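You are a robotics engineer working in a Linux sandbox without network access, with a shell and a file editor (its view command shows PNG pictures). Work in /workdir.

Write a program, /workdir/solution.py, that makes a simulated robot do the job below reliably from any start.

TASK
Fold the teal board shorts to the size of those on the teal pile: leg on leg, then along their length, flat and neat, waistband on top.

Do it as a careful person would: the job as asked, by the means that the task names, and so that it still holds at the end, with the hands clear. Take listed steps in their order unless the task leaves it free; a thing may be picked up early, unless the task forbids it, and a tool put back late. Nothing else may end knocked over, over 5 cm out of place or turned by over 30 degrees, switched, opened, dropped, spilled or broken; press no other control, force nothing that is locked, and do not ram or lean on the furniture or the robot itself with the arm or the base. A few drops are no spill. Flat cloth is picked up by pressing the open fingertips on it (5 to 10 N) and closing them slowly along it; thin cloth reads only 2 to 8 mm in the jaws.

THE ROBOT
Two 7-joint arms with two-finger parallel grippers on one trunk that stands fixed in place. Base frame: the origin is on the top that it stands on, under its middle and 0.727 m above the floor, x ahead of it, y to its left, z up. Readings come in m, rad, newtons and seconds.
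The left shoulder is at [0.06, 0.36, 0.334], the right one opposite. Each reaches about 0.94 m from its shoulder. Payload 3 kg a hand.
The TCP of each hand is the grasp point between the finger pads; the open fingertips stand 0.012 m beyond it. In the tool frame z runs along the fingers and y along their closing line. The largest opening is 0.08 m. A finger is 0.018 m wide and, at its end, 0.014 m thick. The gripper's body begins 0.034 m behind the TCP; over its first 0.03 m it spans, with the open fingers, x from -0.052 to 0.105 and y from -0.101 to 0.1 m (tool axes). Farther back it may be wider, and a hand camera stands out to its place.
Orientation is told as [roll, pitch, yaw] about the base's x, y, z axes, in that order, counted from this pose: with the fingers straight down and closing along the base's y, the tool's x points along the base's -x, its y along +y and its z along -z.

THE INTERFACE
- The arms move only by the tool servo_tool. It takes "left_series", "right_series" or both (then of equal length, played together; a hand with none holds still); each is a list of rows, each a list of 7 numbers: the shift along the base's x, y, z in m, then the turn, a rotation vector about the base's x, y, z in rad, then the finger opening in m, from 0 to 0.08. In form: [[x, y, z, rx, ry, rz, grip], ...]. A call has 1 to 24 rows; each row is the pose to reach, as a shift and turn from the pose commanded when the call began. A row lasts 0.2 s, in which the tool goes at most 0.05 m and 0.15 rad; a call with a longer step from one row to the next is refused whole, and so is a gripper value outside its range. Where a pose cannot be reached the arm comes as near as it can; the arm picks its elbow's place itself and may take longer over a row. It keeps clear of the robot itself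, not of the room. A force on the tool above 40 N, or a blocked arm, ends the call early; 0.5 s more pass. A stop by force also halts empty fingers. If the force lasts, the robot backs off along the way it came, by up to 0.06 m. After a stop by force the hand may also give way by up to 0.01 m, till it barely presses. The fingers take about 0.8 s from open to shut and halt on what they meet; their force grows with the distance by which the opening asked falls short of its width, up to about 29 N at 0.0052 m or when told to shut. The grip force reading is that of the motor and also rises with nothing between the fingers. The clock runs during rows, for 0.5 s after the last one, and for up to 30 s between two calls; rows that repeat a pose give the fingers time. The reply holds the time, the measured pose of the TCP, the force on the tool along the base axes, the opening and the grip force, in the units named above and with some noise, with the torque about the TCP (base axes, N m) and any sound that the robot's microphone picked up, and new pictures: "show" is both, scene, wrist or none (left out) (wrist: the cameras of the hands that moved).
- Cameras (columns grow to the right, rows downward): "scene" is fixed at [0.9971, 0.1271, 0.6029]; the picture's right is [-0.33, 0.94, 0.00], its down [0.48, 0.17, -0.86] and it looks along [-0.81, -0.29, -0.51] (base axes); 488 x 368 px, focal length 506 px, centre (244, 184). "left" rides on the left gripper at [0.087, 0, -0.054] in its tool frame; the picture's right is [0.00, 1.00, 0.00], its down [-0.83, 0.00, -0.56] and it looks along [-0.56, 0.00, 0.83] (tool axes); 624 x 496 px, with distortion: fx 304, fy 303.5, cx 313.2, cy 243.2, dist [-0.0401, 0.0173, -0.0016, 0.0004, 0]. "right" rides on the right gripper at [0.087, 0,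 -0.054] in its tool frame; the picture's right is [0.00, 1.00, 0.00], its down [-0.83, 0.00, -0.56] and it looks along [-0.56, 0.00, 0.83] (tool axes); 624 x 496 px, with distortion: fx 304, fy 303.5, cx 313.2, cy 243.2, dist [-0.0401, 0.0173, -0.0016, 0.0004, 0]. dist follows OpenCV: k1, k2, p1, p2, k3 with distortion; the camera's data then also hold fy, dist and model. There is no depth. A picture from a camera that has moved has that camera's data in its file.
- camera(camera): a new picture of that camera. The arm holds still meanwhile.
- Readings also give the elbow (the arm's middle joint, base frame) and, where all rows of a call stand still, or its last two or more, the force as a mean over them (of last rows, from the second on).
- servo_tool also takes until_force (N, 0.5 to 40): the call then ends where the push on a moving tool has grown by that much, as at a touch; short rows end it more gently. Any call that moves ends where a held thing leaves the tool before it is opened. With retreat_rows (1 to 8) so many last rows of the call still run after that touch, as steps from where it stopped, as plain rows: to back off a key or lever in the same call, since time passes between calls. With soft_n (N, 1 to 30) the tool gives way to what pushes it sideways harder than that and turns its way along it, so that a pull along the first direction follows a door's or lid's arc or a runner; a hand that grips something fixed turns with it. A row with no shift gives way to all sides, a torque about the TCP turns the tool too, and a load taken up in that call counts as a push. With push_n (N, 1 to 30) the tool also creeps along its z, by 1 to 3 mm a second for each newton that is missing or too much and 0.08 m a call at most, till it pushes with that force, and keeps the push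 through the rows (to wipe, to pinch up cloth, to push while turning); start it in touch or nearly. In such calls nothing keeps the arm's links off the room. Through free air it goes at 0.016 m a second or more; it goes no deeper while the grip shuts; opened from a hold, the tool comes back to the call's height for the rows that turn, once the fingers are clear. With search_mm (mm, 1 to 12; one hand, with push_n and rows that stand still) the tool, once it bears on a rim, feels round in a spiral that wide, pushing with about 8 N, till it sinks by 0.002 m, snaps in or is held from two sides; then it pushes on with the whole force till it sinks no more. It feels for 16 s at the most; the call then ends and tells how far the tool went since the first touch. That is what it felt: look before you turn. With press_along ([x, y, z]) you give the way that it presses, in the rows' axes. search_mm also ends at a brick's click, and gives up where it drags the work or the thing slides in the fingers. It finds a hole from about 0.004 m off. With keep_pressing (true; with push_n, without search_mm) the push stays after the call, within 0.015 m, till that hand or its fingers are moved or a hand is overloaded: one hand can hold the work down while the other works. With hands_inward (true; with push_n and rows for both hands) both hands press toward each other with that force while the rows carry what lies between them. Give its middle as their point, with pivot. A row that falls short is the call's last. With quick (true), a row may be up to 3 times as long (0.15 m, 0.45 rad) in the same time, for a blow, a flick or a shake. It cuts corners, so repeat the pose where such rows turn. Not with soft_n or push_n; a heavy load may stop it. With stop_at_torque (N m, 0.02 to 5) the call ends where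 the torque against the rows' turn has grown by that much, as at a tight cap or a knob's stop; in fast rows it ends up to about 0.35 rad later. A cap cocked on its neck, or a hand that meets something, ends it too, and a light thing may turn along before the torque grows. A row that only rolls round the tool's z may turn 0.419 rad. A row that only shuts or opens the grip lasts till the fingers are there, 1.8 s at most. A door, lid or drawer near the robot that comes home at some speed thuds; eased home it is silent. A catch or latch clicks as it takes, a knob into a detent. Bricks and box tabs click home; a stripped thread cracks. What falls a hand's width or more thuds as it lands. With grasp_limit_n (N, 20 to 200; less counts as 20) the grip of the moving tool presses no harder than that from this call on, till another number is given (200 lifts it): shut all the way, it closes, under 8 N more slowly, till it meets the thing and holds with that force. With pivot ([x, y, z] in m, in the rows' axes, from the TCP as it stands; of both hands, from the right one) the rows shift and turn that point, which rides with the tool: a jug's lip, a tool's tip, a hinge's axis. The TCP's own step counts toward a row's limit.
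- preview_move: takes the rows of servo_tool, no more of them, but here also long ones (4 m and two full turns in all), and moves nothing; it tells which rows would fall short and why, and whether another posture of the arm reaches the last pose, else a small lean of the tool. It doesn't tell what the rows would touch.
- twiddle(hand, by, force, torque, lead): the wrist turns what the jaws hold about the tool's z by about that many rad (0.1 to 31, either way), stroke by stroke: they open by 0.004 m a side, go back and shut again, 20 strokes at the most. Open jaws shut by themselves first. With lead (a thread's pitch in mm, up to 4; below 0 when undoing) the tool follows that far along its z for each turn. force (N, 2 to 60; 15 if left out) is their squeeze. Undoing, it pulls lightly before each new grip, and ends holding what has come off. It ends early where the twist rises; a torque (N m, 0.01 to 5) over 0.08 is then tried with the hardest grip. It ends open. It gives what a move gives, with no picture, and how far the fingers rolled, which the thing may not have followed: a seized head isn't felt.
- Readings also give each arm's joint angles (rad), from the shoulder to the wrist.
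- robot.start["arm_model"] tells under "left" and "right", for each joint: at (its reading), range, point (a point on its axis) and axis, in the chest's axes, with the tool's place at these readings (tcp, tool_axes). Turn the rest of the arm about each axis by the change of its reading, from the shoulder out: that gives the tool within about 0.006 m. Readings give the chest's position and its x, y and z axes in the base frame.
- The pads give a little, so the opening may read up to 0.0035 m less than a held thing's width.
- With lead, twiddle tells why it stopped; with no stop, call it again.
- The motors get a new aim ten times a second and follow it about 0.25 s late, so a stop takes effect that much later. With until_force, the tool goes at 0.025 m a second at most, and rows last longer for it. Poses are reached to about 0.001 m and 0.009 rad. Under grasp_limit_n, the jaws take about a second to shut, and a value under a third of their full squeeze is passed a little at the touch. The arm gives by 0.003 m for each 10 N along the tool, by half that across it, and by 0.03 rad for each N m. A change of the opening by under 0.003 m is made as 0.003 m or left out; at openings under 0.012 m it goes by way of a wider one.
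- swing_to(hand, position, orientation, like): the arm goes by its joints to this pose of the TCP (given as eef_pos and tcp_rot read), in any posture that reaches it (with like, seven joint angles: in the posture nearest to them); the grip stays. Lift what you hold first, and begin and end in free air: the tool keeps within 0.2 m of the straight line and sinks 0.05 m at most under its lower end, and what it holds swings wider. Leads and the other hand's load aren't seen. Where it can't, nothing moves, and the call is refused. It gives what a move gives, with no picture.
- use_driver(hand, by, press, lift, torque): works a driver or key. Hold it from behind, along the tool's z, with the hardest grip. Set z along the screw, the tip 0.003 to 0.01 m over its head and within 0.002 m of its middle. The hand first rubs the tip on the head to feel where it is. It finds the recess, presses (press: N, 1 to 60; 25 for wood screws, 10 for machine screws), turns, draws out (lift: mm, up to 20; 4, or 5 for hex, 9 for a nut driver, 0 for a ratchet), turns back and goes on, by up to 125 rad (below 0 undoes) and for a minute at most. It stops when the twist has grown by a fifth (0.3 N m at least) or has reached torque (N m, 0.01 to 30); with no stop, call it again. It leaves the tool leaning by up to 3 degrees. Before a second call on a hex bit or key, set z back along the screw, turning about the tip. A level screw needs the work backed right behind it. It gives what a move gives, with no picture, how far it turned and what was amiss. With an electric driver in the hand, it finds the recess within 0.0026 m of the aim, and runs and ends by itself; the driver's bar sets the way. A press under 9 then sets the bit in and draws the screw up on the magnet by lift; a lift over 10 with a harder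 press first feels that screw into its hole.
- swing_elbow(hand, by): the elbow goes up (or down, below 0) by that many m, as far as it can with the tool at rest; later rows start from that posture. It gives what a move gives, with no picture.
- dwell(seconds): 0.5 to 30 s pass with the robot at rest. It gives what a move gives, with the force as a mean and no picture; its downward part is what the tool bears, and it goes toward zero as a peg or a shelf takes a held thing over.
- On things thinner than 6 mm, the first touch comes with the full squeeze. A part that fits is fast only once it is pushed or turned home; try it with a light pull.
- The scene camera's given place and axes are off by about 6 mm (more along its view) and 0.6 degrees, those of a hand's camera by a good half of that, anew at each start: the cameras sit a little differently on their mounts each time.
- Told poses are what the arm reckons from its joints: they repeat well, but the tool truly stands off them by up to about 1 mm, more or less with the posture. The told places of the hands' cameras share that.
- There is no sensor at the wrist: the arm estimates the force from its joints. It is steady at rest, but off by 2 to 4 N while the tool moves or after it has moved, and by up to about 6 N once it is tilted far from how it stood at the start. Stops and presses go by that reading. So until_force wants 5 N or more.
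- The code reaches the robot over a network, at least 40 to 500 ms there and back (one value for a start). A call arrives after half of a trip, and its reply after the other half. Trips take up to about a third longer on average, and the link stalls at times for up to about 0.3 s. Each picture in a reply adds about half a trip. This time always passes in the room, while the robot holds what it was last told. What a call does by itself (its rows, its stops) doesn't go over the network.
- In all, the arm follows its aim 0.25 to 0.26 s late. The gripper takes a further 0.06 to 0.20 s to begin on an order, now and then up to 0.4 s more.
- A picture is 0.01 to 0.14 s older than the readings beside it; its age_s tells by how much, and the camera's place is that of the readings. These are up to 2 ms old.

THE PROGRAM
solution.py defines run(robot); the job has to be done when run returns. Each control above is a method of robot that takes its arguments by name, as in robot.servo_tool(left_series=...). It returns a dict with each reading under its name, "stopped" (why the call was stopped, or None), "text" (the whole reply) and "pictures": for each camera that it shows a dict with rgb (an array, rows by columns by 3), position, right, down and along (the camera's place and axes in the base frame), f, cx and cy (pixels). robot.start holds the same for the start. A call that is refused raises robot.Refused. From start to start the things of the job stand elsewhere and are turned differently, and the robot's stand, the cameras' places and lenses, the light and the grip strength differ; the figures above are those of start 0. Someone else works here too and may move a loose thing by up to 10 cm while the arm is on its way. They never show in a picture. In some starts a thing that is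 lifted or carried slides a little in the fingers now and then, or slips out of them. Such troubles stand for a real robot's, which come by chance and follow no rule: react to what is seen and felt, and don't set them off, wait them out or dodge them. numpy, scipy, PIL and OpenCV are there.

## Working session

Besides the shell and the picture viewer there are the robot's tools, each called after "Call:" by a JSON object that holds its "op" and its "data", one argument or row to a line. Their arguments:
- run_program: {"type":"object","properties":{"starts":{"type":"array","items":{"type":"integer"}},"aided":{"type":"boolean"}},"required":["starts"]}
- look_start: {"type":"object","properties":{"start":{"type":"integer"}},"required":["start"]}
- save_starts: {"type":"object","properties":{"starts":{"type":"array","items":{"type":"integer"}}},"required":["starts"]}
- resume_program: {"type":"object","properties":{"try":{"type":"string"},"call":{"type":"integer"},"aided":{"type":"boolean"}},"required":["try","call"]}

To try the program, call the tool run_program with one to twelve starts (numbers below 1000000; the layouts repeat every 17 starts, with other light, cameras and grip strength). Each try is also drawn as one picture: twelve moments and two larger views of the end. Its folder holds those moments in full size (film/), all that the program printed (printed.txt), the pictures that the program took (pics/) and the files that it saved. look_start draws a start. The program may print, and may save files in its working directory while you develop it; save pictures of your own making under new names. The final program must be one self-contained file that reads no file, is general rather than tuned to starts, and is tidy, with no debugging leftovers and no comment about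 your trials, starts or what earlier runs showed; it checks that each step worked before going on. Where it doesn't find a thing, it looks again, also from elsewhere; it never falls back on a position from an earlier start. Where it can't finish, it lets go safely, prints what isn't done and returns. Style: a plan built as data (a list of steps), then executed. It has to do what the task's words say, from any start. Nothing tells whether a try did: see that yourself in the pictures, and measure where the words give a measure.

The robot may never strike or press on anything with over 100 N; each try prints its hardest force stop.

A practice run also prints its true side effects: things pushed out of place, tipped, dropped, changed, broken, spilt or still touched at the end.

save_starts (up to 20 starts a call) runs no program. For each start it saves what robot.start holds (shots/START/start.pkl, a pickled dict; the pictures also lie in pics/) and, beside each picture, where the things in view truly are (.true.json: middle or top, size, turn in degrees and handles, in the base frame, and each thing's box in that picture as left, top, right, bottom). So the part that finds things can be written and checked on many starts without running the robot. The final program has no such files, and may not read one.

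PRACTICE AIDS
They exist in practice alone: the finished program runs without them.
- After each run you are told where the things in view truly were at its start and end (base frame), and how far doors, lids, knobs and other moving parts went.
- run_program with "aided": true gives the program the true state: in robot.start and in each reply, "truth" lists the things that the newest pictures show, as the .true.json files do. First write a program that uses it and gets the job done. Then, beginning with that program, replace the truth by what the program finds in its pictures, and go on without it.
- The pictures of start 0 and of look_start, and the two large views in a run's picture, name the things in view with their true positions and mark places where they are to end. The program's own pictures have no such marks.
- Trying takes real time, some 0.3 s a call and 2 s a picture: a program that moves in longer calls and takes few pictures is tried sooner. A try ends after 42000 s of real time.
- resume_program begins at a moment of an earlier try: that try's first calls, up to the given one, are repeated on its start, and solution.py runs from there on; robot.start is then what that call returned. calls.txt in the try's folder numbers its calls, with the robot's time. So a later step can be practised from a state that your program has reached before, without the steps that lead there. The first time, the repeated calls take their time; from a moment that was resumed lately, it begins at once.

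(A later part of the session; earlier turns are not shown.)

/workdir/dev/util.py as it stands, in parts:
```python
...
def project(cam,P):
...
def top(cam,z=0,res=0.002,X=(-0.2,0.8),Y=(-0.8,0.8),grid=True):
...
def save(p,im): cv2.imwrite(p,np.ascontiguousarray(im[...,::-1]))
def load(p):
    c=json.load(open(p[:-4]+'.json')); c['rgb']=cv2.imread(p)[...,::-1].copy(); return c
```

View /workdir/pics/top.png

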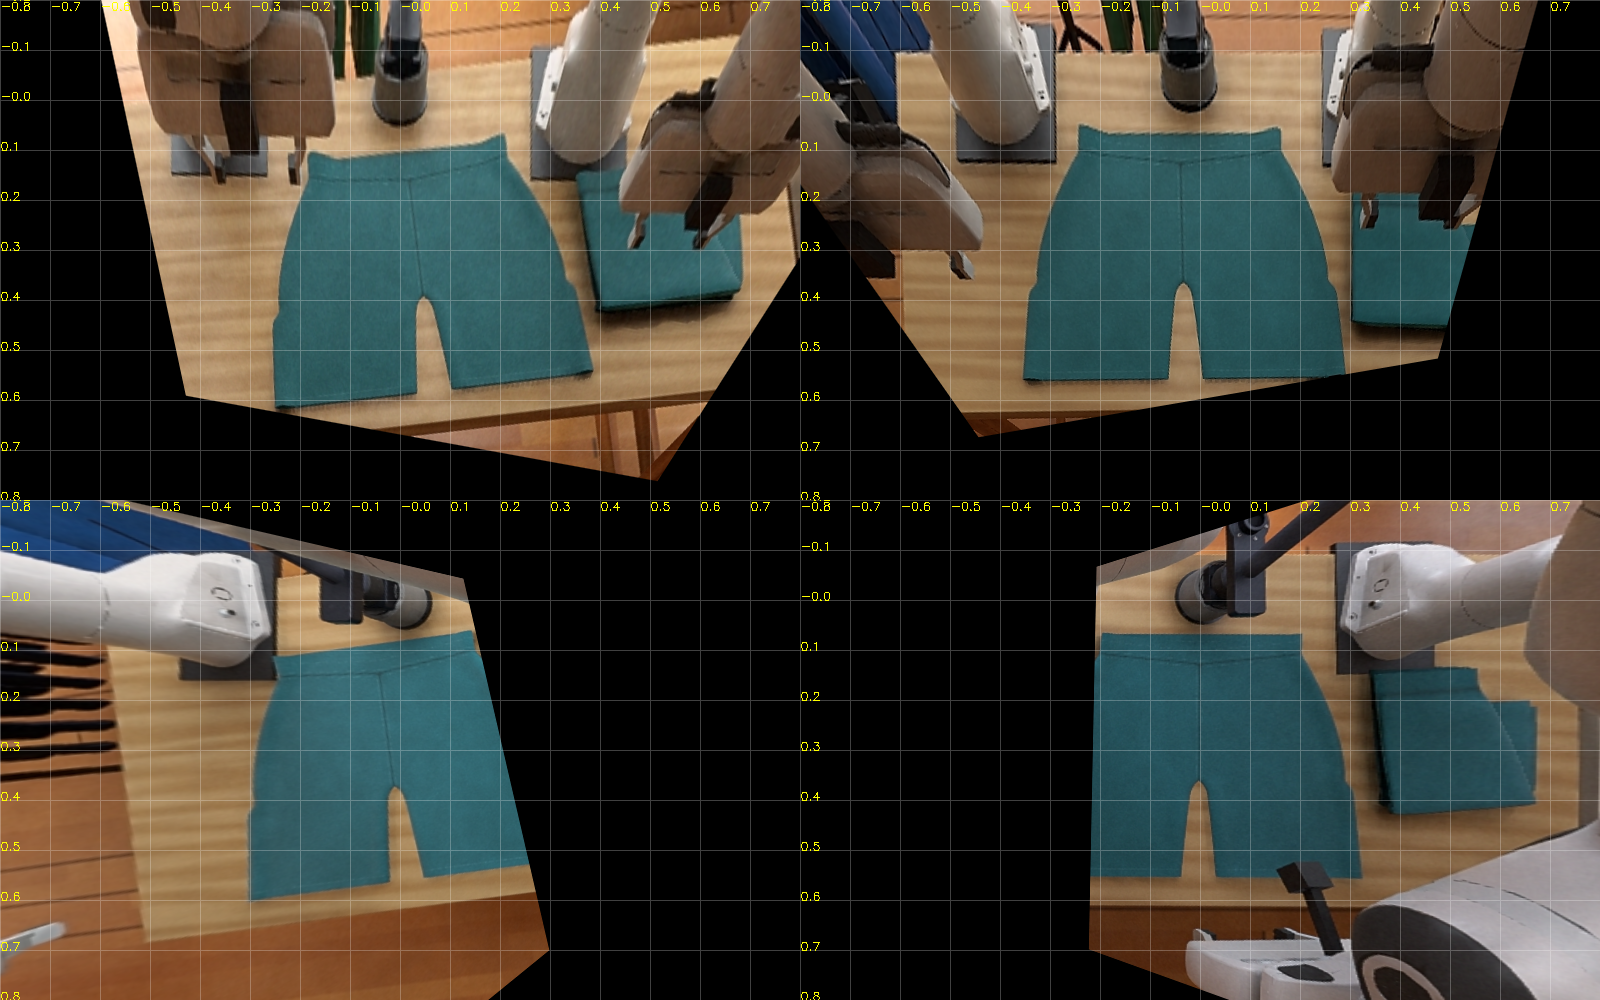

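```bash
cd /workdir && cat > dev/lib.py <<'E'
import numpy as np, cv2, time, pickle
from scipy.spatial.transform import Rotation as Rot
R0=np.diag([-1.,1,-1])
def rpy(r,p,y): return Rot.from_euler('xyz',[r,p,y])
def deg(r,p,y): return Rot.from_euler('xyz',[r,p,y],degrees=True)
class Bot:
    def __init__(s,robot):
        s.r=robot; s.last=robot.start; s.grip={h:min(0.08,robot.start[h+'_opening']) if robot.start[h+'_opening']>0.02 else 0.0 for h in('left','right')}
    def pos(s,h): return np.array(s.last[h+'_eef_pos'])
    def rot(s,h): return rpy(*s.last[h+'_tcp_rot'])
    def st(s,tag=''):
        l=s.last
        print(tag,'t=%.1f'%l['time'],l.get('stopped'),*['| %s %s %s F%s o%.4f g%.1f'%(h[0],l[h+'_eef_pos'],l[h+'_tcp_rot'],l[h+'_force'],l[h+'_opening'],l[h+'_grip_force']) for h in('left','right')])
    def play(s,paths,**kw):
        n=len(next(iter(paths.values())))
        for i in range(0,n,24):
            a={}
            for h,p in paths.items():
                p0,r0=s.pos(h),s.rot(h)
                a[h+'_series']=[[*map(float,q-p0),*map(float,(r*r0.inv()).as_rotvec()),float(g)] for q,r,g in p[i:i+24]]
                s.grip[h]=a[h+'_series'][-1][6]
            s.last=s.r.servo_tool(**a,**kw)
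            if s.last['stopped']:
                print('STOP',s.last['stopped']); break
        return s.last
    def go(s,step=0.04,astep=0.12,nmin=1,**kw):
        T={h:kw.pop(h) for h in('left','right') if h in kw}
        n=nmin; G={}
        for h,t in T.items():
            t=list(t)+[None]*(3-len(t))
            p=s.pos(h) if t[0] is None else np.array(t[0],float); r=s.rot(h) if t[1] is None else t[1]; g=s.grip[h] if t[2] is None else t[2]
            G[h]=(p,r,g)
            n=max(n,int(np.ceil(np.linalg.norm(p-s.pos(h))/step)),int(np.ceil((r*s.rot(h).inv()).magnitude()/astep)))
        P={}
        for h,(p,r,g) in G.items():
            p0,r0,g0=s.pos(h),s.rot(h),s.grip[h]; w=(r*r0.inv()).as_rotvec()
            P[h]=[(p0+(p-p0)*k/n,Rot.from_rotvec(w*k/n)*r0,min(0.08,max(0,g0+(g-g0)*k/n))) for k in range(1,n+1)]
        return s.play(P,**kw)
    def cam(s,c):
        r=s.r.camera(camera=c); s.truth=r.get('truth'); return r['pictures'][c]
E
cat > dev/e1.py <<'E'
def run(robot):
    import os
    print(os.getcwd(), os.listdir('.'))
    b=Bot(robot); b.st()
    print(robot.start.get('truth'))
    t=time.time()
    r=b.go(left=([0.42,0.17,0.45],deg(0,34,0)),right=([0.42,-0.17,0.45],deg(0,34,0)),show='both'); b.st(); print(r['text']); print(time.time()-t)
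    print(r.get('truth'))
    p=b.pos('left'); r0=b.rot('left')
    for q,R in [([0.12,0.16,0.01],deg(0,0,0)),([0.12,0.16,0.01],deg(0,0,90)),([0.12,0.08,0.01],deg(0,0,-90))]:
        r=robot.preview_move(left_series=[[*(np.array(q)-p),*(R*r0.inv()).as_rotvec(),0.08]]); print(r)
    b.go(left=([0.54,0.22,0.05],deg(0,0,0),0.06),right=([0.35,-0.2,0.25],deg(0,70,-30)),show='both'); b.st()
    b.go(left=([0.54,0.22,-0.02],),until_force=6,show='wrist'); b.st()
    b.go(left=(None,),nmin=5,push_n=7); b.st()
    r=b.go(left=(None,None,0),nmin=12,push_n=7,show='wrist'); b.st(); print(r['text'])
    b.go(left=([0.54,0.20,0.06],),step=0.015,show='both'); b.st()
    r=b.go(left=([0.52,0.10,0.2],),right=([0.42,-0.25,0.3],deg(0,0,70)),step=0.02,show='both'); b.st();print(r.get('truth'))
    r=b.go(left=([0.52,-0.15,0.1],),right=([0.3,-0.35,0.4],deg(0,10,50)),step=0.02,show='both'); b.st();print(r.get('truth'))
    r=b.go(left=([0.52,-0.25,0.03],),step=0.02,show='both'); b.st()
    b.go(left=(None,None,0.06),nmin=5); b.st()
    r=b.go(left=([0.52,-0.22,0.2],),step=0.02,show='both'); b.st();print(r.get('truth'))
    print(time.time()-t)
E
cat dev/lib.py dev/e1.py > solution.py
```

```text
(no output)
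```

Call:
{"op": "run_program", "data": {
  "starts": [0],
  "aided": true
}}

```text
start 0: the program ran to its end; ended at 33 s after 14 calls; force stops 0; side effects: none; picture: runs/003_start0/film.png
truly, at the start (base frame, m): board shorts middle [0.334, -0.042, -0.004], its own corners (two of the hem, then the upper outer ends) [[0.559, -0.369, 0.0], [0.586, 0.265, 0.0], [0.102, 0.166, 0.0], [0.085, -0.226, 0.004]], the middle of its top edge [0.093, -0.032, -0.005], 100% lying open
truly, at the end (base frame, m): board shorts middle [0.348, -0.136, 0.0], its own corners (two of the hem, then the upper outer ends) [[0.557, -0.366, -0.004], [0.565, -0.242, 0.005], [0.199, 0.033, 0.012], [0.097, -0.207, 0.003]], the middle of its top edge [0.114, -0.012, -0.005], 56% lying open
23, -0.16, -0.07]
right_opening: 0.0801
right_grip_force: 0.1
right_joint angles: [0.047, 0.096, 0.065, 2.358, 0.606, 1.787, 0.398]
right_elbow: [0.1719, -0.349, 0.6411]
left joints allow a turn about the tool's z of: [4.712, -2.618]
chest position: [-0.0001, -0.0001, 0.3341]
chest axes: [[1.0, 0.0, 0.0001], [0.0, 1.0, 0.0001], [-0.0001, -0.0001, 1.0]]
 t=16.7 None | l [0.5388, 0.2013, 0.0564] [0.0, 0.004, -0.007] F[-1.7, 0.6, -2.3] o0.0042 g29.3 | r [0.35, -0.2002, 0.2499] [0.007, 1.223, -0.517] F[-3.5, -0.3, -3.9] o0.0801 g0.0
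 t=21.0 None | l [0.5203, 0.1003, 0.2009] [0.0, 0.004, -0.007] F[-2.1, -0.6, -1.6] o0.0042 g29.1 | r [0.4197, -0.2505, 0.3001] [0.002, -0.004, 1.226] F[0.5, 1.1, -0.9] o0.0801 g0.1
[{'name': 'board shorts', 'centre': [0.346, -0.047, 0.023], 'corners': [[0.555, -0.365, -0.003], [0.564, 0.11, 0.18], [0.152, 0.182, -0.003], [0.097, -0.208, 0.003]], 'top_z': 0.221, 'own_corners': [[0.555, -0.365, -0.003], [0.564, 0.11, 0.18], [0.152, 0.182, -0.003], [0.097, -0.208, 0.003]], 'lies_open': 0.82, 'neck': [0.11, -0.013, -0.005]}]
 t=24.8 None | l [0.5195, -0.1508, 0.0992] [0.0, 0.005, -0.007] F[-3.0, -0.2, -2.4] o0.0042 g29.1 | r [0.2998, -0.3496, 0.3996] [-0.007, 0.174, 0.866] F[0.3, 0.4, -1.4] o0.0801 g0.0
[{'name': 'board shorts', 'centre': [0.348, -0.103, 0.006], 'corners': [[0.555, -0.365, -0.003], [0.588, -0.003, -0.005], [0.209, 0.105, -0.002], [0.097, -0.208, 0.003]], 'top_z': 0.119, 'own_corners': [[0.555, -0.365, -0.003], [0.563, -0.14, 0.079], [0.209, 0.105, -0.002], [0.097, -0.208, 0.003]], 'lies_open': 0.65, 'neck': [0.111, -0.013, -0.005]}]
 t=27.2 None | l [0.5204, -0.2491, 0.0307] [-0.002, 0.005, -0.005] F[-0.5, 0.8, -0.9] o0.0045 g28.4 | r [0.3, -0.3491, 0.4001] [-0.007, 0.176, 0.868] F[0.5, 0.4, -1.4] o0.0801 g0.0
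 t=30.7 None | l [0.5203, -0.2489, 0.0303] [-0.002, 0.005, -0.005] F[0.6, 0.6, -1.4] o0.0600 g0.0 | r [0.3, -0.3491, 0.4] [-0.007, 0.176, 0.868] F[0.5, 0.5, -1.4] o0.0801 g0.1
 t=33.2 None | l [0.5204, -0.2206, 0.1998] [-0.002, 0.005, -0.005] F[-1.0, 0.0, -2.1] o0.0600 g0.1 | r [0.3, -0.3491, 0.4] [-0.007, 0.176, 0.868] F[0.5, 0.5, -1.5] o0.0801 g0.0
[{'name': 'board shorts', 'centre': [0.348, -0.136, 0.0], 'corners': [[0.557, -0.366, -0.004], [0.587, -0.061, -0.005], [0.117, 0.014, 0.007], [0.097, -0.207, 0.003]], 'top_z': 0.029, 'own_corners': [[0.557, -0.366, -0.004], [0.565, -0.242, 0.005], [0.199, 0.033, 0.012], [0.097, -0.207, 0.003]], 'lies_open': 0.56, 'neck': [0.114, -0.012, -0.005]}]
194.72064018249512
```

```bash
cd /workdir; ls -R runs/003_start0 | head -80; cat runs/003_start0/calls.txt | cut -c1-200; head -c 6000 runs/003_start0/printed.txt
```

```text
runs/003_start0:
calls.txt
film
film.png
pics
printed.txt
solution.py

runs/003_start0/film:
00_0s.png
01_2s.png
02_6s.png
03_6s.png
04_15s.png
05_17s.png
06_21s.png
07_25s.png
08_27s.png
09_27s.png
10_33s.png
11_33s.png

runs/003_start0/pics:
000_left.json
000_left.png
000_right.json
000_right.png
000_scene.json
000_scene.png
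001_left.json
001_left.png
001_right.json
001_right.png
001_scene.json
001_scene.png
005_left.json
005_left.png
005_right.json
005_right.png
005_scene.json
005_scene.png
006_left.json
006_left.png
008_left.json
008_left.png
010_left.json
010_left.png
010_scene.json
010_scene.png
011_left.json
011_left.png
011_right.json
011_right.png
011_scene.json
011_scene.png
012_left.json
012_left.png
012_right.json
012_right.png
012_scene.json
012_scene.png
013_left.json
013_left.png
013_scene.json
013_scene.png
015_left.json
015_left.png
015_scene.json
015_scene.png
1 2.0 s servo_tool
2 2.6 s preview_move
3 2.8 s preview_move
4 3.0 s preview_move
5 5.9 s servo_tool
6 8.9 s servo_tool
7 10.8 s servo_tool
8 15.1 s servo_tool
9 16.7 s servo_tool
10 21.0 s servo_tool
11 24.8 s servo_tool
12 27.2 s servo_tool
13 30.7 s servo_tool
14 33.2 s servo_tool
/workdir/runs/003_start0 ['.link', 'solution.py', 'printed.txt', 'pics']
 t=0.0 None | l [0.5883, 0.179, 0.2562] [-0.003, -0.004, 0.0] F[0.0, 0.0, 0.0] o0.0801 g0.0 | r [0.565, -0.2651, 0.3287] [0.0, 0.002, -0.002] F[0.0, 0.0, 0.0] o0.0801 g0.1
[{'name': 'board shorts', 'centre': [0.334, -0.042, -0.004], 'corners': [[0.085, -0.226, 0.004], [0.559, -0.369, 0.0], [0.586, 0.265, 0.0], [0.102, 0.166, 0.0]], 'top_z': 0.012, 'own_corners': [[0.559, -0.369, 0.0], [0.586, 0.265, 0.0], [0.102, 0.166, 0.0], [0.085, -0.226, 0.004]], 'lies_open': 1.0, 'neck': [0.093, -0.032, -0.005]}]
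 t=2.0 None | l [0.4193, 0.1699, 0.4496] [0.002, 0.588, 0.006] F[-1.3, 0.5, -1.3] o0.0801 g0.1 | r [0.4197, -0.1698, 0.45] [0.0, 0.59, 0.0] F[-2.6, 0.5, -2.2] o0.0801 g0.0
time: 2.0
left_eef_pos: [0.4193, 0.1699, 0.4496]
left_tcp_rot: [0.002, 0.588, 0.006]
left_force: [-1.3, 0.5, -1.3]
left_ft_torque: [0.11, -0.07, -0.24]
left_opening: 0.0801
left_grip_force: 0.1
left_joint angles: [0.262, -0.124, 0.099, 1.881, 0.223, 1.936, 0.38]
left_elbow: [0.099, 0.341, 0.658]
right_eef_pos: [0.4197, -0.1698, 0.45]
right_tcp_rot: [0.0, 0.59, 0.0]
right_force: [-2.6, 0.5, -2.2]
right_ft_torque: [-0.19, -0.33, 0.06]
right_opening: 0.0801
right_grip_force: 0.0
right_joint angles: [0.166, -0.124, 0.19, 1.878, 0.229, 1.939, 0.37]
right_elbow: [0.099, -0.338, 0.6581]
left joints allow a turn about the tool's z of: [4.014, -1.571]
right joints allow a turn about the tool's z of: [1.745, -4.014]
chest position: [-0.0001, -0.0001, 0.3341]
chest axes: [[1.0, 0.0, 0.0], [0.0, 1.0, 0.0], [0.0, 0.0, 1.0]]
2.3874027729034424
[{'name': 'board shorts', 'centre': [0.334, -0.042, -0.004], 'corners': [[0.085, -0.226, 0.004], [0.559, -0.369, 0.0], [0.586, 0.265, 0.0], [0.102, 0.166, 0.0]], 'top_z': 0.012, 'own_corners': [[0.559, -0.369, 0.0], [0.586, 0.265, 0.0], [0.102, 0.166, 0.0], [0.085, -0.226, 0.004]], 'lies_open': 1.0, 'neck': [0.093, -0.032, -0.005]}]
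{'stopped': None, 'text': 'left hand would fall short: row 1 (row 1: joint 4 at its end (1 is at the shoulder); short by 0.13 m and 0.14 rad; another posture of the arm reaches the last pose)', 'left hand would fall short': 'row 1 (row 1: joint 4 at its end (1 is at the shoulder); short by 0.13 m and 0.14 rad; another posture of the arm reaches the last pose)', 'truth': [{'name': 'board shorts', 'centre': [0.334, -0.042, -0.004], 'corners': [[0.085, -0.226, 0.004], [0.559, -0.369, 0.0], [0.586, 0.265, 0.0], [0.102, 0.166, 0.0]], 'top_z': 0.012, 'own_corners': [[0.559, -0.369, 0.0], [0.586, 0.265, 0.0], [0.102, 0.166, 0.0], [0.085, -0.226, 0.004]], 'lies_open': 1.0, 'neck': [0.093, -0.032, -0.005]}], 'pictures': {}}
{'stopped': None, 'text': 'left hand would fall short: row 1 (row 1: joint 4 at its end (1 is at the shoulder); short by 0.166 m and 0.524 rad; another posture of the arm reaches the last pose)', 'left hand would fall short': 'row 1 (row 1: joint 4 at its end (1 is at the shoulder); short by 0.166 m and 0.524 rad; another posture of the arm reaches the last pose)', 'truth': [{'name': 'board shorts', 'centre': [0.334, -0.042, -0.004], 'corners': [[0.085, -0.226, 0.004], [0.559, -0.369, 0.0], [0.586, 0.265, 0.0], [0.102, 0.166, 0.0]], 'top_z': 0.012, 'own_corners': [[0.559, -0.369, 0.0], [0.586, 0.265, 0.0], [0.102, 0.166, 0.0], [0.085, -0.226, 0.004]], 'lies_open': 1.0, 'neck': [0.093, -0.032, -0.005]}], 'pictures': {}}
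{'stopped': None, 'text': 'every row is in reach', 'every row is in reach': '', 'truth': [{'name': 'board shorts', 'centre': [0.334, -0.042, -0.004], 'corners': [[0.085, -0.226, 0.004], [0.559, -0.369, 0.0], [0.586, 0.265, 0.0], [0.102, 0.166, 0.0]], 'top_z': 0.012, 'own_corners': [[0.559, -0.369, 0.0], [0.586, 0.265, 0.0], [0.102, 0.166, 0.0], [0.085, -0.226, 0.004]], 'lies_open': 1.0, 'neck': [0.093, -0.032, -0.005]}], 'pictures': {}}
 t=5.9 None | l [0.5406, 0.2199, 0.0506] [-0.002, 0.009, 0.0] F[-0.8, -0.2, -2.2] o0.0600 g0.1 | r [0.3502, -0.2002, 0.2496] [0.009, 1.225, -0.517] F[-3.4, -0.4, -3.9] o0.0801 g0.0
STOP stopped in row 2 (left hand): the force on the tool changed by as much as was asked; the commanded pose now lies on the row's line, as far along as the tool got
 t=8.9 stopped in row 2 (left hand): the force on the tool changed by as much as was asked; the commanded pose now lies on the row's line, as far along as the tool got | l [0.5411, 0.2198, 0.0088] [-0.004, 0.007, 0.0] F[-0.2, -0.9, 1.4] o0.0600 g0.2 | r [0.35, -0.2002, 0.2499] [0.007, 1.223, -0.517] F[-3.4, -0.4, -3.9] o0.0801 g0.0
 t=10.8 None | l [0.541, 0.2199, 0.0084] [-0.004, 0.004, 0.0] F[-1.5, -0.3, 6.5] o0.0600 g0.1 | r [0.35, -0.2002, 0.25] [0.007, 1.223, -0.517] F[-3.4, -0.3, -3.9] o0.0801 g0.0
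 t=15.1 None | l [0.541, 0.2188, 0.0091] [-0.004, 0.001, -0.007] F[-2.6, -1.5, 6.7] o0.0045 g29.4 | r [0.35, -0.2002, 0.25] [0.007, 1.223, -0.517] F[-3.4, -0.3, -3.9] o0.0801 g0.1
time: 15.1
left_eef_pos: [0.541, 0.2188, 0.0091]
left_tcp_rot: [-0.004, 0.001, -0.007]
left_force: [-2.6, -1.5, 6.7]
left_mean force: [-2.39, -1.41, 7.09]
left_ft_torque: [-0.12, -0.02, 0.1]
left_opening: 0.0045
left_grip_force: 29.4
left_joint angles: [0.246, 0.532, 0.03, 2.339, -0.044, 0.272, 0.309]
left_elbow: [0.2839, 0.3009, 0.5638]
right_eef_pos: [0.35, -0.2002, 0.25]
right_tcp_rot: [0.007, 1.223, -0.517]
right_force: [-3.4, -0.3, -3.9]
right_mean force: [-3.43, -0.3, -3.88]
right_ft_torque: [0.23, -0.16, -0.07]
right_opening: 0.0801
right_grip_force: 0.1
right_joint angles: [0.047, 0.096, 0.065, 2.358, 0.606, 1.787, 0.398]
right_elbow: [0.1719, -0.349, 0.6411]
left joints allow a turn about the tool's z of: [4.712, -2.618]
chest position: [-0.0001, -0.0001, 0.3341]
chest axes: [[1.0, 0.0, 0.0001], [0.0, 1.0, 0.0001], [-0.0001, -0.0001, 1.0]]
 t=16.7 None | l [0.5388, 0.2013, 0.0564] [0.0, 0.004, -0.007] F[-1.7, 0.6, -2.3] o0.0042 g29.3 | r [0.35, -0.2002, 0.2499] [0.007, 1.223, -0.517] F[-3.5, -0.3, -3.9] o0.0801 g0.0
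 t=21.0 None | l [0.5203, 0.1003, 0.2009] [0.0, 0.004, -0.007] F[-2.1, -0.6, -1.6] o0.0042 g29.1 |
```

View /workdir/runs/003_start0/film.png

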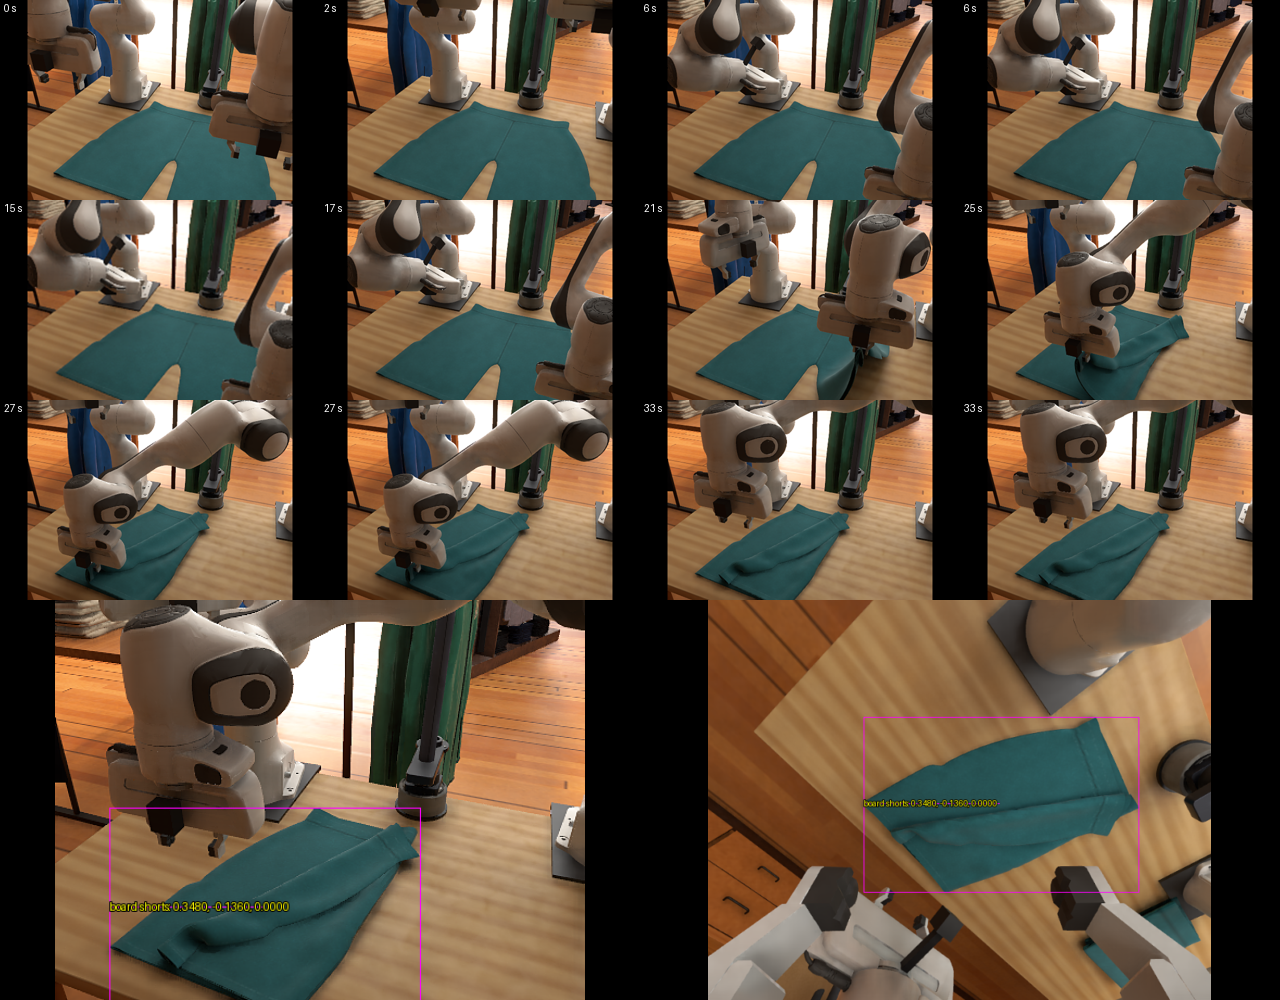

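```bash
cd /workdir && cat > dev/mont.py <<'E'
import sys,glob,cv2,numpy as np,os
out,cols,w=sys.argv[1],int(sys.argv[2]),int(sys.argv[3]); fs=sys.argv[4:]
ims=[]
h=None
for f in fs:
    m=cv2.imread(f)
    if h is None: h=int(w*m.shape[0]/m.shape[1])
    m=cv2.resize(m,(w,h),interpolation=cv2.INTER_AREA); cv2.putText(m,f.replace('runs/','').replace('pics/','')[-34:-4],(3,14),0,0.45,(0,255,255)); ims.append(m)
while len(ims)%cols: ims.append(ims[0]*0)
cv2.imwrite('/workdir/pics/'+out,np.vstack([np.hstack(ims[i:i+cols]) for i in range(0,len(ims),cols)]))
E
cd runs/003_start0/pics; python3 /workdir/dev/mont.py m.png 3 560 001_left.png 001_right.png 005_right.png 006_left.png 008_left.png 010_left.png 011_left.png 011_right.png 015_left.png
```

```text
(no output)
```

View /workdir/pics/m.png

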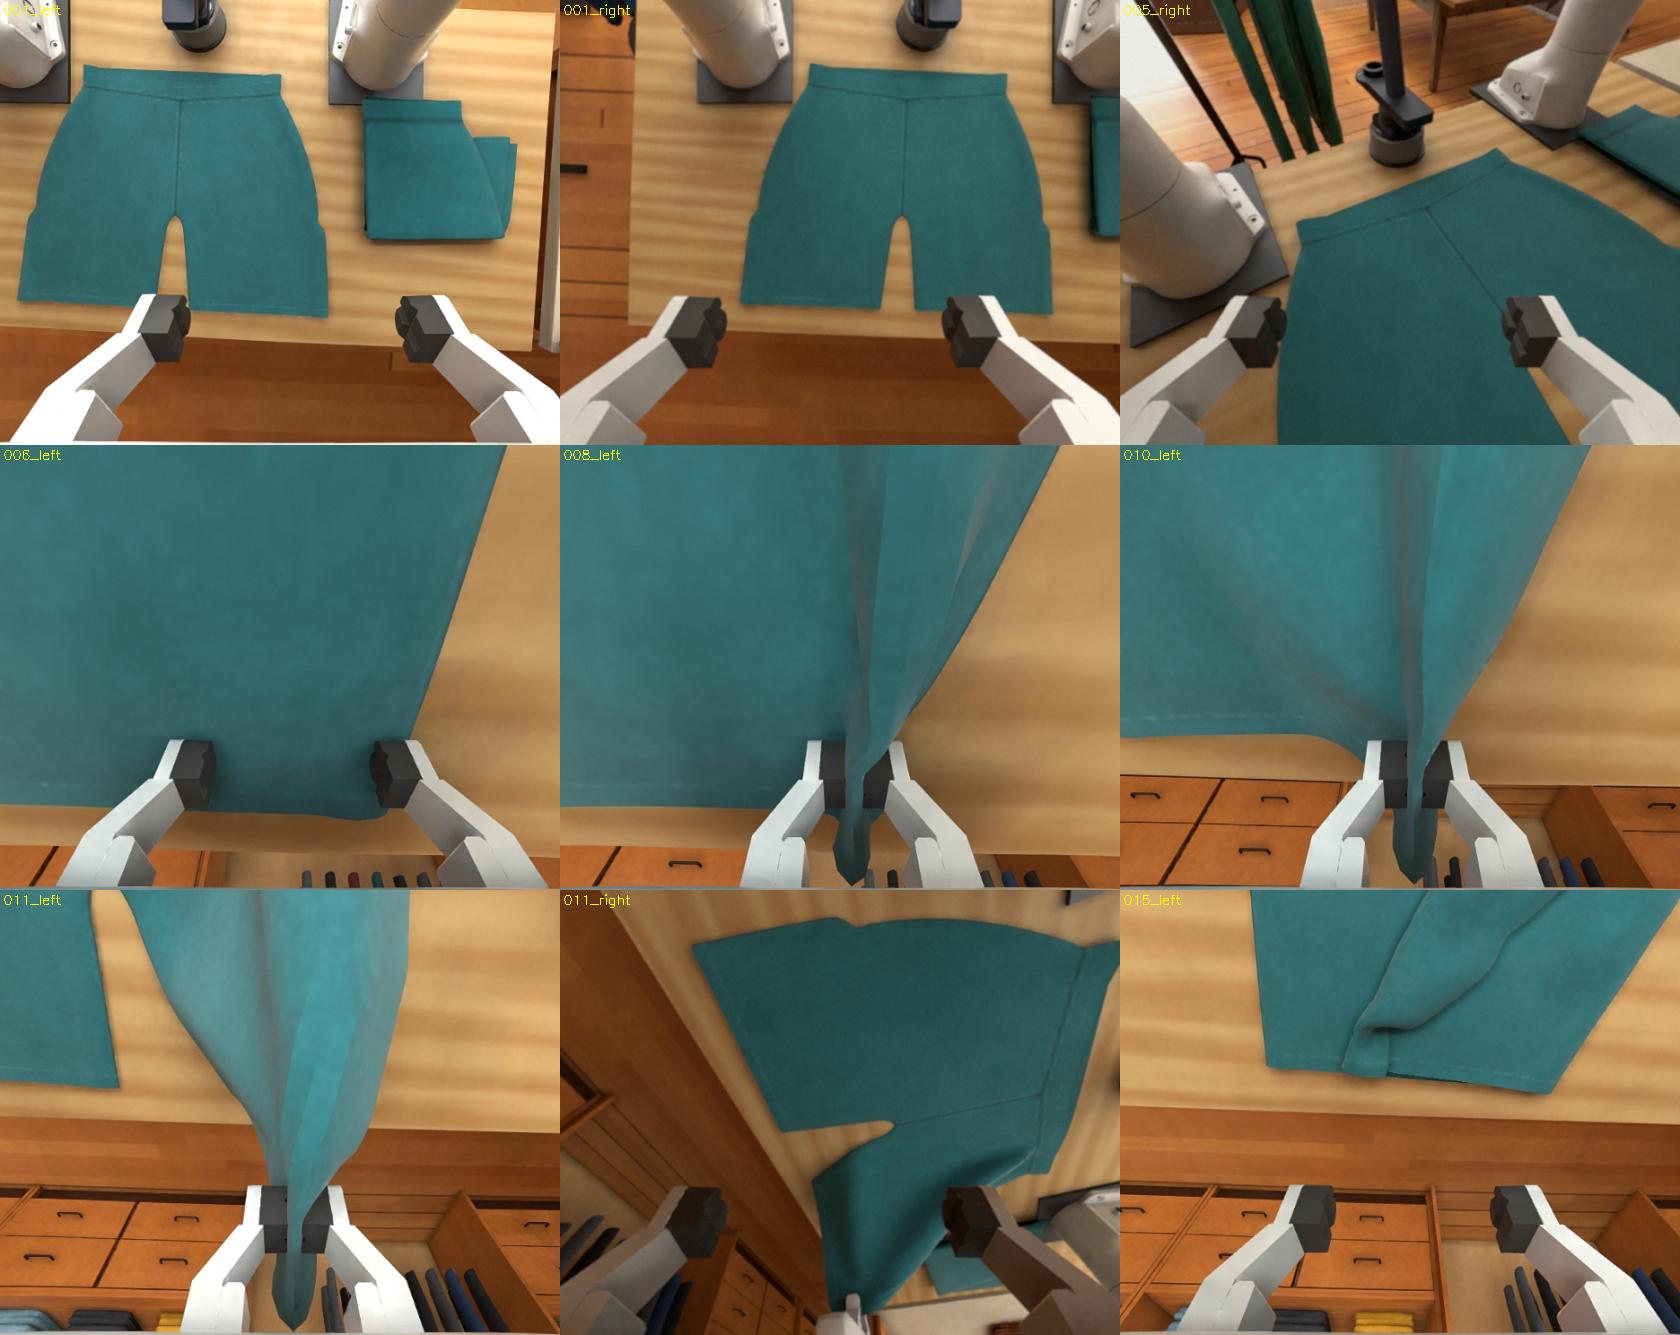

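```bash
cd /workdir && python3 -c "
import sys; sys.path.insert(0,'dev')
from util import *
ims=[]
for p in ['shots/16/pics/000_scene.png','shots/11/pics/000_scene.png','runs/003_start0/pics/005_right.png','shots/6/pics/000_scene.png']:
    c=load(p)
    res=0.001
    a=np.arange(-0.2,0.2,res); z=np.arange(0.45,-0.05,-res)
    Z,A=np.meshgrid(z,a,indexing='ij')
    P=np.stack([A,0*A,Z],-1) if '/6/' not in p else np.stack([0*A,A,Z],-1)
    u,v=project(c,P); im=cv2.remap(c['rgb'],u.astype('f4'),v.astype('f4'),1)
    for k in range(0,500,50): cv2.line(im,(k,0),(k,999),(255,255,0) if k==200 else (160,160,160)); cv2.line(im,(0,k),(999,k),(255,255,0) if k==450 else (160,160,160))
    ims.append(im)
save('pics/top.png',np.hstack(ims))
"
cat > dev/e2.py <<'E'
def run(robot):
    b=Bot(robot)
    b.go(left=([0.5,0.3,0.25],deg(0,0,-90)),right=([0.28,0.0,0.2],deg(0,0,90))); b.st()
    def pv(h,q,R,tag):
        p=b.pos(h); r0=b.rot(h)
        r=robot.preview_move(**{h+'_series':[[*(np.array(q)-p),*(R*r0.inv()).as_rotvec(),0.04]]}); print(h[0],q,tag,r['text'].replace('hand would fall short: row 1 (row 1: ','').replace('(1 is at the shoulder)','')[:150])
    for yaw in (90,180):
        for y in (0.15,0.18,0.21,0.24):
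            pv('right',[0.11,y,0.01],deg(0,0,yaw),yaw)
    for x in (0.08,0.10,0.12,0.14,0.16):
        for z in (0.01,0.15):
            pv('right',[x,0,z],deg(0,0,90),90)
    for x in (0.06,0.08,0.10): pv('right',[x,0,0.01],deg(0,0,180),180)
    for y in (-0.06,-0.1,-0.14,-0.18):
        for lean in (-20,0,20):
            pv('right',[0.15,y,0.02],deg(lean,0,0)*deg(0,0,90),lean)
    for y in (0.12,0.16,0.2): pv('right',[0.14,y,0.2],deg(0,0,90),0)
    b.go(left=([0.5,0.1,0.25],deg(0,0,-90)),right=([0.16,-0.05,0.15],deg(0,0,90))); b.st()
    for y in (-0.2,-0.25,-0.3):
        for lean in (-20,0,20,35):
            pv('left',[0.55,y,0.02],deg(lean,0,0)*deg(0,0,-90),lean)
E
cat dev/lib.py dev/e2.py > solution.py
```

```text
(no output)
```

View /workdir/pics/top.png

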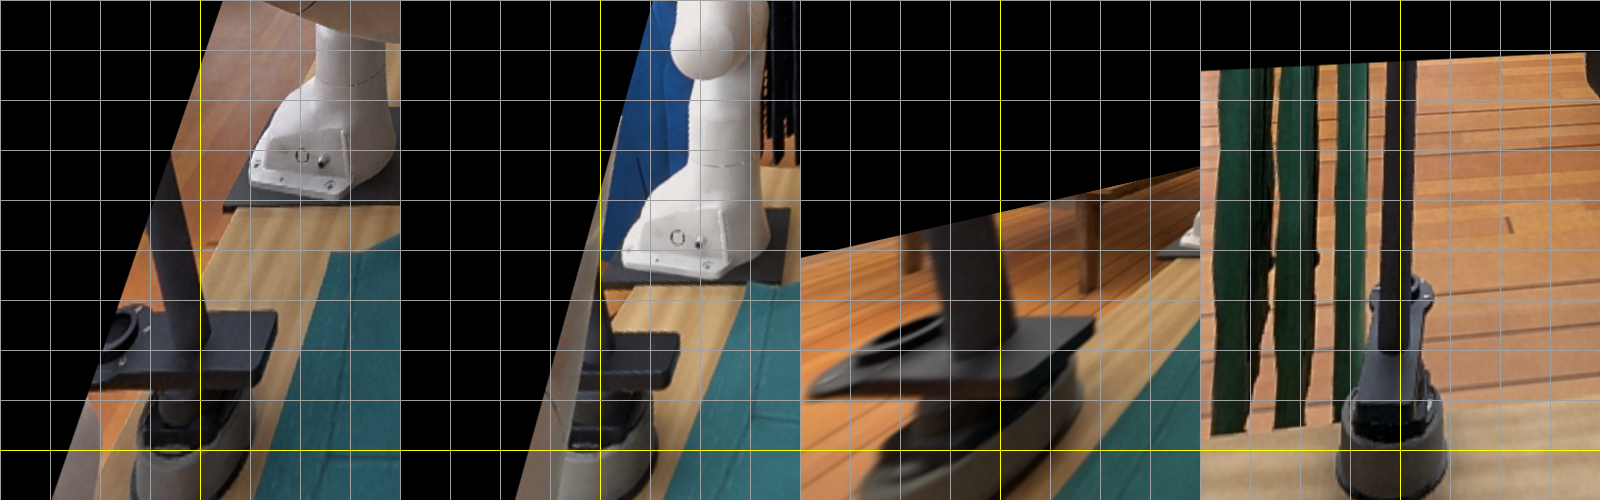

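Call:
{"op": "run_program", "data": {
  "starts": [9],
  "aided": true
}}

```text
start 9: the program ran to its end; ended at 17 s after 50 calls; force stops 0; side effects: none; picture: runs/004_start9/film.png
truly, at the start (base frame, m): board shorts middle [0.339, -0.016, -0.005], its own corners (two of the hem, then the upper outer ends) [[0.582, -0.329, -0.001], [0.572, 0.305, -0.001], [0.094, 0.179, 0.0], [0.101, -0.214, 0.003]], the middle of its top edge [0.097, -0.019, -0.006], 100% lying open; folded board shorts middle [0.352, 0.468, 0.017], turned 89.0 degrees; folded board shorts middle [0.36, 0.479, 0.0], turned 87.0 degrees
truly, at the end (base frame, m): board shorts middle [0.339, -0.016, -0.005], its own corners (two of the hem, then the upper outer ends) [[0.582, -0.329, -0.001], [0.572, 0.305, -0.001], [0.094, 0.179, 0.0], [0.101, -0.214, 0.003]], the middle of its top edge [0.097, -0.019, -0.006], 100% lying open; folded board shorts middle [0.352, 0.468, 0.017], turned 89.0 degrees
0.192 rad; no clear posture reaches the last pose from here; it does with the tool tur
r [0.08, 0, 0.01] 180 right the arm would meet the robot's body; short by 0.007 m and 0.035 rad; no clear posture reaches the last pose from here; it does with the tool tur
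r [0.1, 0, 0.01] 180 every row is in reach
r [0.15, -0.06, 0.02] -20 every row is in reach
r [0.15, -0.06, 0.02] 0 every row is in reach
r [0.15, -0.06, 0.02] 20 every row is in reach
r [0.15, -0.1, 0.02] -20 every row is in reach
r [0.15, -0.1, 0.02] 0 every row is in reach
r [0.15, -0.1, 0.02] 20 every row is in reach
r [0.15, -0.14, 0.02] -20 every row is in reach
r [0.15, -0.14, 0.02] 0 every row is in reach
r [0.15, -0.14, 0.02] 20 every row is in reach
r [0.15, -0.18, 0.02] -20 every row is in reach
r [0.15, -0.18, 0.02] 0 every row is in reach
r [0.15, -0.18, 0.02] 20 right the arm would meet the robot's body; short by 0.013 m and 0.017 rad; no clear posture reaches the last pose from here; it does with the tool tur
r [0.14, 0.12, 0.2] 0 every row is in reach
r [0.14, 0.16, 0.2] 0 every row is in reach
r [0.14, 0.2, 0.2] 0 every row is in reach
 t=14.4 None | l [0.4996, 0.0997, 0.2494] [0.0, 0.002, -1.569] F[-0.6, 0.2, 0.8] o0.0800 g0.0 | r [0.1612, -0.0504, 0.15] [0.0, -0.003, 1.571] F[0.2, 0.8, 2.6] o0.0800 g0.0
l [0.55, -0.2, 0.02] -20 every row is in reach
l [0.55, -0.2, 0.02] 0 every row is in reach
l [0.55, -0.2, 0.02] 20 every row is in reach
l [0.55, -0.2, 0.02] 35 left the arm is stretched; short by 0.044 m and 0.07 rad; no clear posture reaches the last pose from here; it does with the tool turned by [-0.367, -
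l [0.55, -0.25, 0.02] -20 every row is in reach
l [0.55, -0.25, 0.02] 0 every row is in reach
l [0.55, -0.25, 0.02] 20 left the arm is stretched; short by 0.043 m and 0.035 rad; no clear posture reaches the last pose from here; it does with the tool turned by [-0.367, 
l [0.55, -0.25, 0.02] 35 left the arm is stretched; short by 0.083 m and 0.122 rad; no clear posture reaches the last pose from here)
l [0.55, -0.3, 0.02] -20 every row is in reach
l [0.55, -0.3, 0.02] 0 left the arm is stretched; short by 0.027 m and 0.0 rad; no clear posture reaches the last pose from here; it does with the tool turned by [-0.367, -0
l [0.55, -0.3, 0.02] 20 left the arm is stretched; short by 0.086 m and 0.07 rad; no clear posture reaches the last pose from here)
l [0.55, -0.3, 0.02] 35 left the arm is stretched; short by 0.123 m and 0.157 rad; no clear posture reaches the last pose from here)
```

```bash
cd /workdir; cat $(ls -d runs/* | tail -1)/printed.txt
```

```text
 t=3.5 None | l [0.5002, 0.3002, 0.25] [0.002, 0.002, -1.571] F[-0.8, 1.1, 1.2] o0.0800 g0.0 | r [0.2793, -0.0002, 0.2] [-0.002, 0.0, 1.574] F[-0.1, -1.0, 2.0] o0.0800 g0.0
r [0.11, 0.15, 0.01] 90 every row is in reach
r [0.11, 0.18, 0.01] 90 every row is in reach
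r [0.11, 0.21, 0.01] 90 every row is in reach
r [0.11, 0.24, 0.01] 90 right the arm would meet the robot's body; short by 0.034 m and 0.0 rad; no clear posture reaches the last pose from here)
r [0.11, 0.15, 0.01] 180 every row is in reach
r [0.11, 0.18, 0.01] 180 right the arm would meet the robot's body; short by 0.019 m and 0.087 rad; no clear posture reaches the last pose from here; it does with the tool tur
r [0.11, 0.21, 0.01] 180 right the arm would meet the robot's body; short by 0.041 m and 0.192 rad; no clear posture reaches the last pose from here)
r [0.11, 0.24, 0.01] 180 right the arm would meet the robot's body; short by 0.062 m and 0.279 rad; no clear posture reaches the last pose from here)
r [0.08, 0, 0.01] 90 right the arm would meet the robot's body; short by 0.066 m and 0.0 rad; no clear posture reaches the last pose from here)
r [0.08, 0, 0.15] 90 right the arm would meet the robot's body; short by 0.018 m and 0.0 rad; no clear posture reaches the last pose from here; it does with the tool turne
r [0.1, 0, 0.01] 90 right the arm would meet the robot's body; short by 0.048 m and 0.0 rad; no clear posture reaches the last pose from here)
r [0.1, 0, 0.15] 90 every row is in reach
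r [0.12, 0, 0.01] 90 right the arm would meet the robot's body; short by 0.023 m and 0.0 rad; no clear posture reaches the last pose from here; it does with the tool turne
r [0.12, 0, 0.15] 90 every row is in reach
r [0.14, 0, 0.01] 90 right the arm would meet the robot's body; short by 0.006 m and 0.0 rad; no clear posture reaches the last pose from here; it does with the tool turne
r [0.14, 0, 0.15] 90 every row is in reach
r [0.16, 0, 0.01] 90 every row is in reach
r [0.16, 0, 0.15] 90 every row is in reach
r [0.06, 0, 0.01] 180 right the arm would meet the robot's body; short by 0.035 m and 0.192 rad; no clear posture reaches the last pose from here; it does with the tool tur
r [0.08, 0, 0.01] 180 right the arm would meet the robot's body; short by 0.007 m and 0.035 rad; no clear posture reaches the last pose from here; it does with the tool tur
r [0.1, 0, 0.01] 180 every row is in reach
r [0.15, -0.06, 0.02] -20 every row is in reach
r [0.15, -0.06, 0.02] 0 every row is in reach
r [0.15, -0.06, 0.02] 20 every row is in reach
r [0.15, -0.1, 0.02] -20 every row is in reach
r [0.15, -0.1, 0.02] 0 every row is in reach
r [0.15, -0.1, 0.02] 20 every row is in reach
r [0.15, -0.14, 0.02] -20 every row is in reach
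r [0.15, -0.14, 0.02] 0 every row is in reach
r [0.15, -0.14, 0.02] 20 every row is in reach
r [0.15, -0.18, 0.02] -20 every row is in reach
r [0.15, -0.18, 0.02] 0 every row is in reach
r [0.15, -0.18, 0.02] 20 right the arm would meet the robot's body; short by 0.013 m and 0.017 rad; no clear posture reaches the last pose from here; it does with the tool tur
r [0.14, 0.12, 0.2] 0 every row is in reach
r [0.14, 0.16, 0.2] 0 every row is in reach
r [0.14, 0.2, 0.2] 0 every row is in reach
 t=14.4 None | l [0.4996, 0.0997, 0.2494] [0.0, 0.002, -1.569] F[-0.6, 0.2, 0.8] o0.0800 g0.0 | r [0.1612, -0.0504, 0.15] [0.0, -0.003, 1.571] F[0.2, 0.8, 2.6] o0.0800 g0.0
l [0.55, -0.2, 0.02] -20 every row is in reach
l [0.55, -0.2, 0.02] 0 every row is in reach
l [0.55, -0.2, 0.02] 20 every row is in reach
l [0.55, -0.2, 0.02] 35 left the arm is stretched; short by 0.044 m and 0.07 rad; no clear posture reaches the last pose from here; it does with the tool turned by [-0.367, -
l [0.55, -0.25, 0.02] -20 every row is in reach
l [0.55, -0.25, 0.02] 0 every row is in reach
l [0.55, -0.25, 0.02] 20 left the arm is stretched; short by 0.043 m and 0.035 rad; no clear posture reaches the last pose from here; it does with the tool turned by [-0.367, 
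l [0.55, -0.25, 0.02] 35 left the arm is stretched; short by 0.083 m and 0.122 rad; no clear posture reaches the last pose from here)
l [0.55, -0.3, 0.02] -20 every row is in reach
l [0.55, -0.3, 0.02] 0 left the arm is stretched; short by 0.027 m and 0.0 rad; no clear posture reaches the last pose from here; it does with the tool turned by [-0.367, -0
l [0.55, -0.3, 0.02] 20 left the arm is stretched; short by 0.086 m and 0.07 rad; no clear posture reaches the last pose from here)
l [0.55, -0.3, 0.02] 35 left the arm is stretched; short by 0.123 m and 0.157 rad; no clear posture reaches the last pose from here)
```

```bash
cd /workdir && cat >> dev/lib.py <<'E'
def sh(r):
    return [t for t in r['truth'] if t['name']=='board shorts'][0]
def tr(r):
    t=sh(r); print('   T',t['own_corners'],t['neck'],t['top_z'],t['lies_open'])
    return np.array(t['own_corners'])
class Frame:
    def __init__(s,c):
        s.o=(c[2]+c[3])/2; d=(c[0]+c[1])/2-s.o; s.th=np.degrees(np.arctan2(d[1],d[0])); s.R=deg(0,0,s.th); s.o[2]=0
    def p(s,u,v,z): return s.o+s.R.apply([u,v,z])
    def r(s,lean,yaw,pitch=0): return s.R*deg(lean,pitch,0)*deg(0,0,yaw)
    def inv(s,p): return s.R.inv().apply(np.array(p)-s.o)
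def pinch(b,shift,push=7,n=8,show='none'):
    b.go(**{h:(b.pos(h)-[0,0,0.05],) for h in shift},until_force=6)
    b.go(**{h:(None,) for h in shift},nmin=3,push_n=push); b.st('press')
    b.go(**{h:(b.pos(h)+shift[h],None,0) for h in shift},nmin=n,push_n=push,show=show); b.st('shut')
def look(b):
    r=b.go(left=([0.46,0.17,0.42],deg(0,34,0),0.08),right=([0.46,-0.17,0.42],deg(0,34,0),0.08),step=0.048,astep=0.145,show='both'); return r
E
cat > dev/e3.py <<'E'
def run(robot):
    b=Bot(robot); c=tr(robot.start); F=Frame(c); t=time.time()
    g=0.045; uw,vw,uh,vh=0.055,0.183,0.435,0.298
    b.go(left=(F.p(uh,vh,0.15),F.r(-20,-90),g),right=(F.p(uw+0.12,0.05,0.15),F.r(0,90),g))
    b.go(left=(F.p(uh,vh,0.035),),right=(F.p(uw,vw,0.035),)); b.st()
    U=F.R.apply([1,0,0])
    pinch(b,{'left':-U*g/2,'right':U*g/2},show='wrist')
    uw+=g/2; uh-=g/2
    def to(fv,fz,d,ll,lr,dz=0.01,**k):
        r=b.go(left=(F.p(uh,d+vh*fv,dz+vh*fz),F.r(ll,-90)),right=(F.p(uw,d+vw*fv,dz+vw*fz),F.r(lr,90)),step=0.03,show='both',**k); b.st(); return tr(r)
    c=to(0.8,0.9,0,-15,0)
    c=to(0.8,1.05,0,-15,0)
    d=(F.inv(c[0])[1]+0.317+F.inv(c[3])[1]+0.196)/2; print('drag',d,F.inv(c[0]),F.inv(c[3]))
    to(0,0.95,d,0,0)
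    to(-0.6,0.55,d,5,15)
    to(-0.98,0.0,d,5,20,dz=0.025)
    r=b.go(left=(None,None,0.04),right=(None,None,0.04),nmin=4,show='both'); b.st(); tr(r)
    b.go(left=(b.pos('left')+[0,0,0.06],),right=(b.pos('right')+[0.0,0,0.06],)); b.st()
    tr(look(b)); print(time.time()-t)
E
cat dev/lib.py dev/e3.py > solution.py
```

```text
(no output)
```

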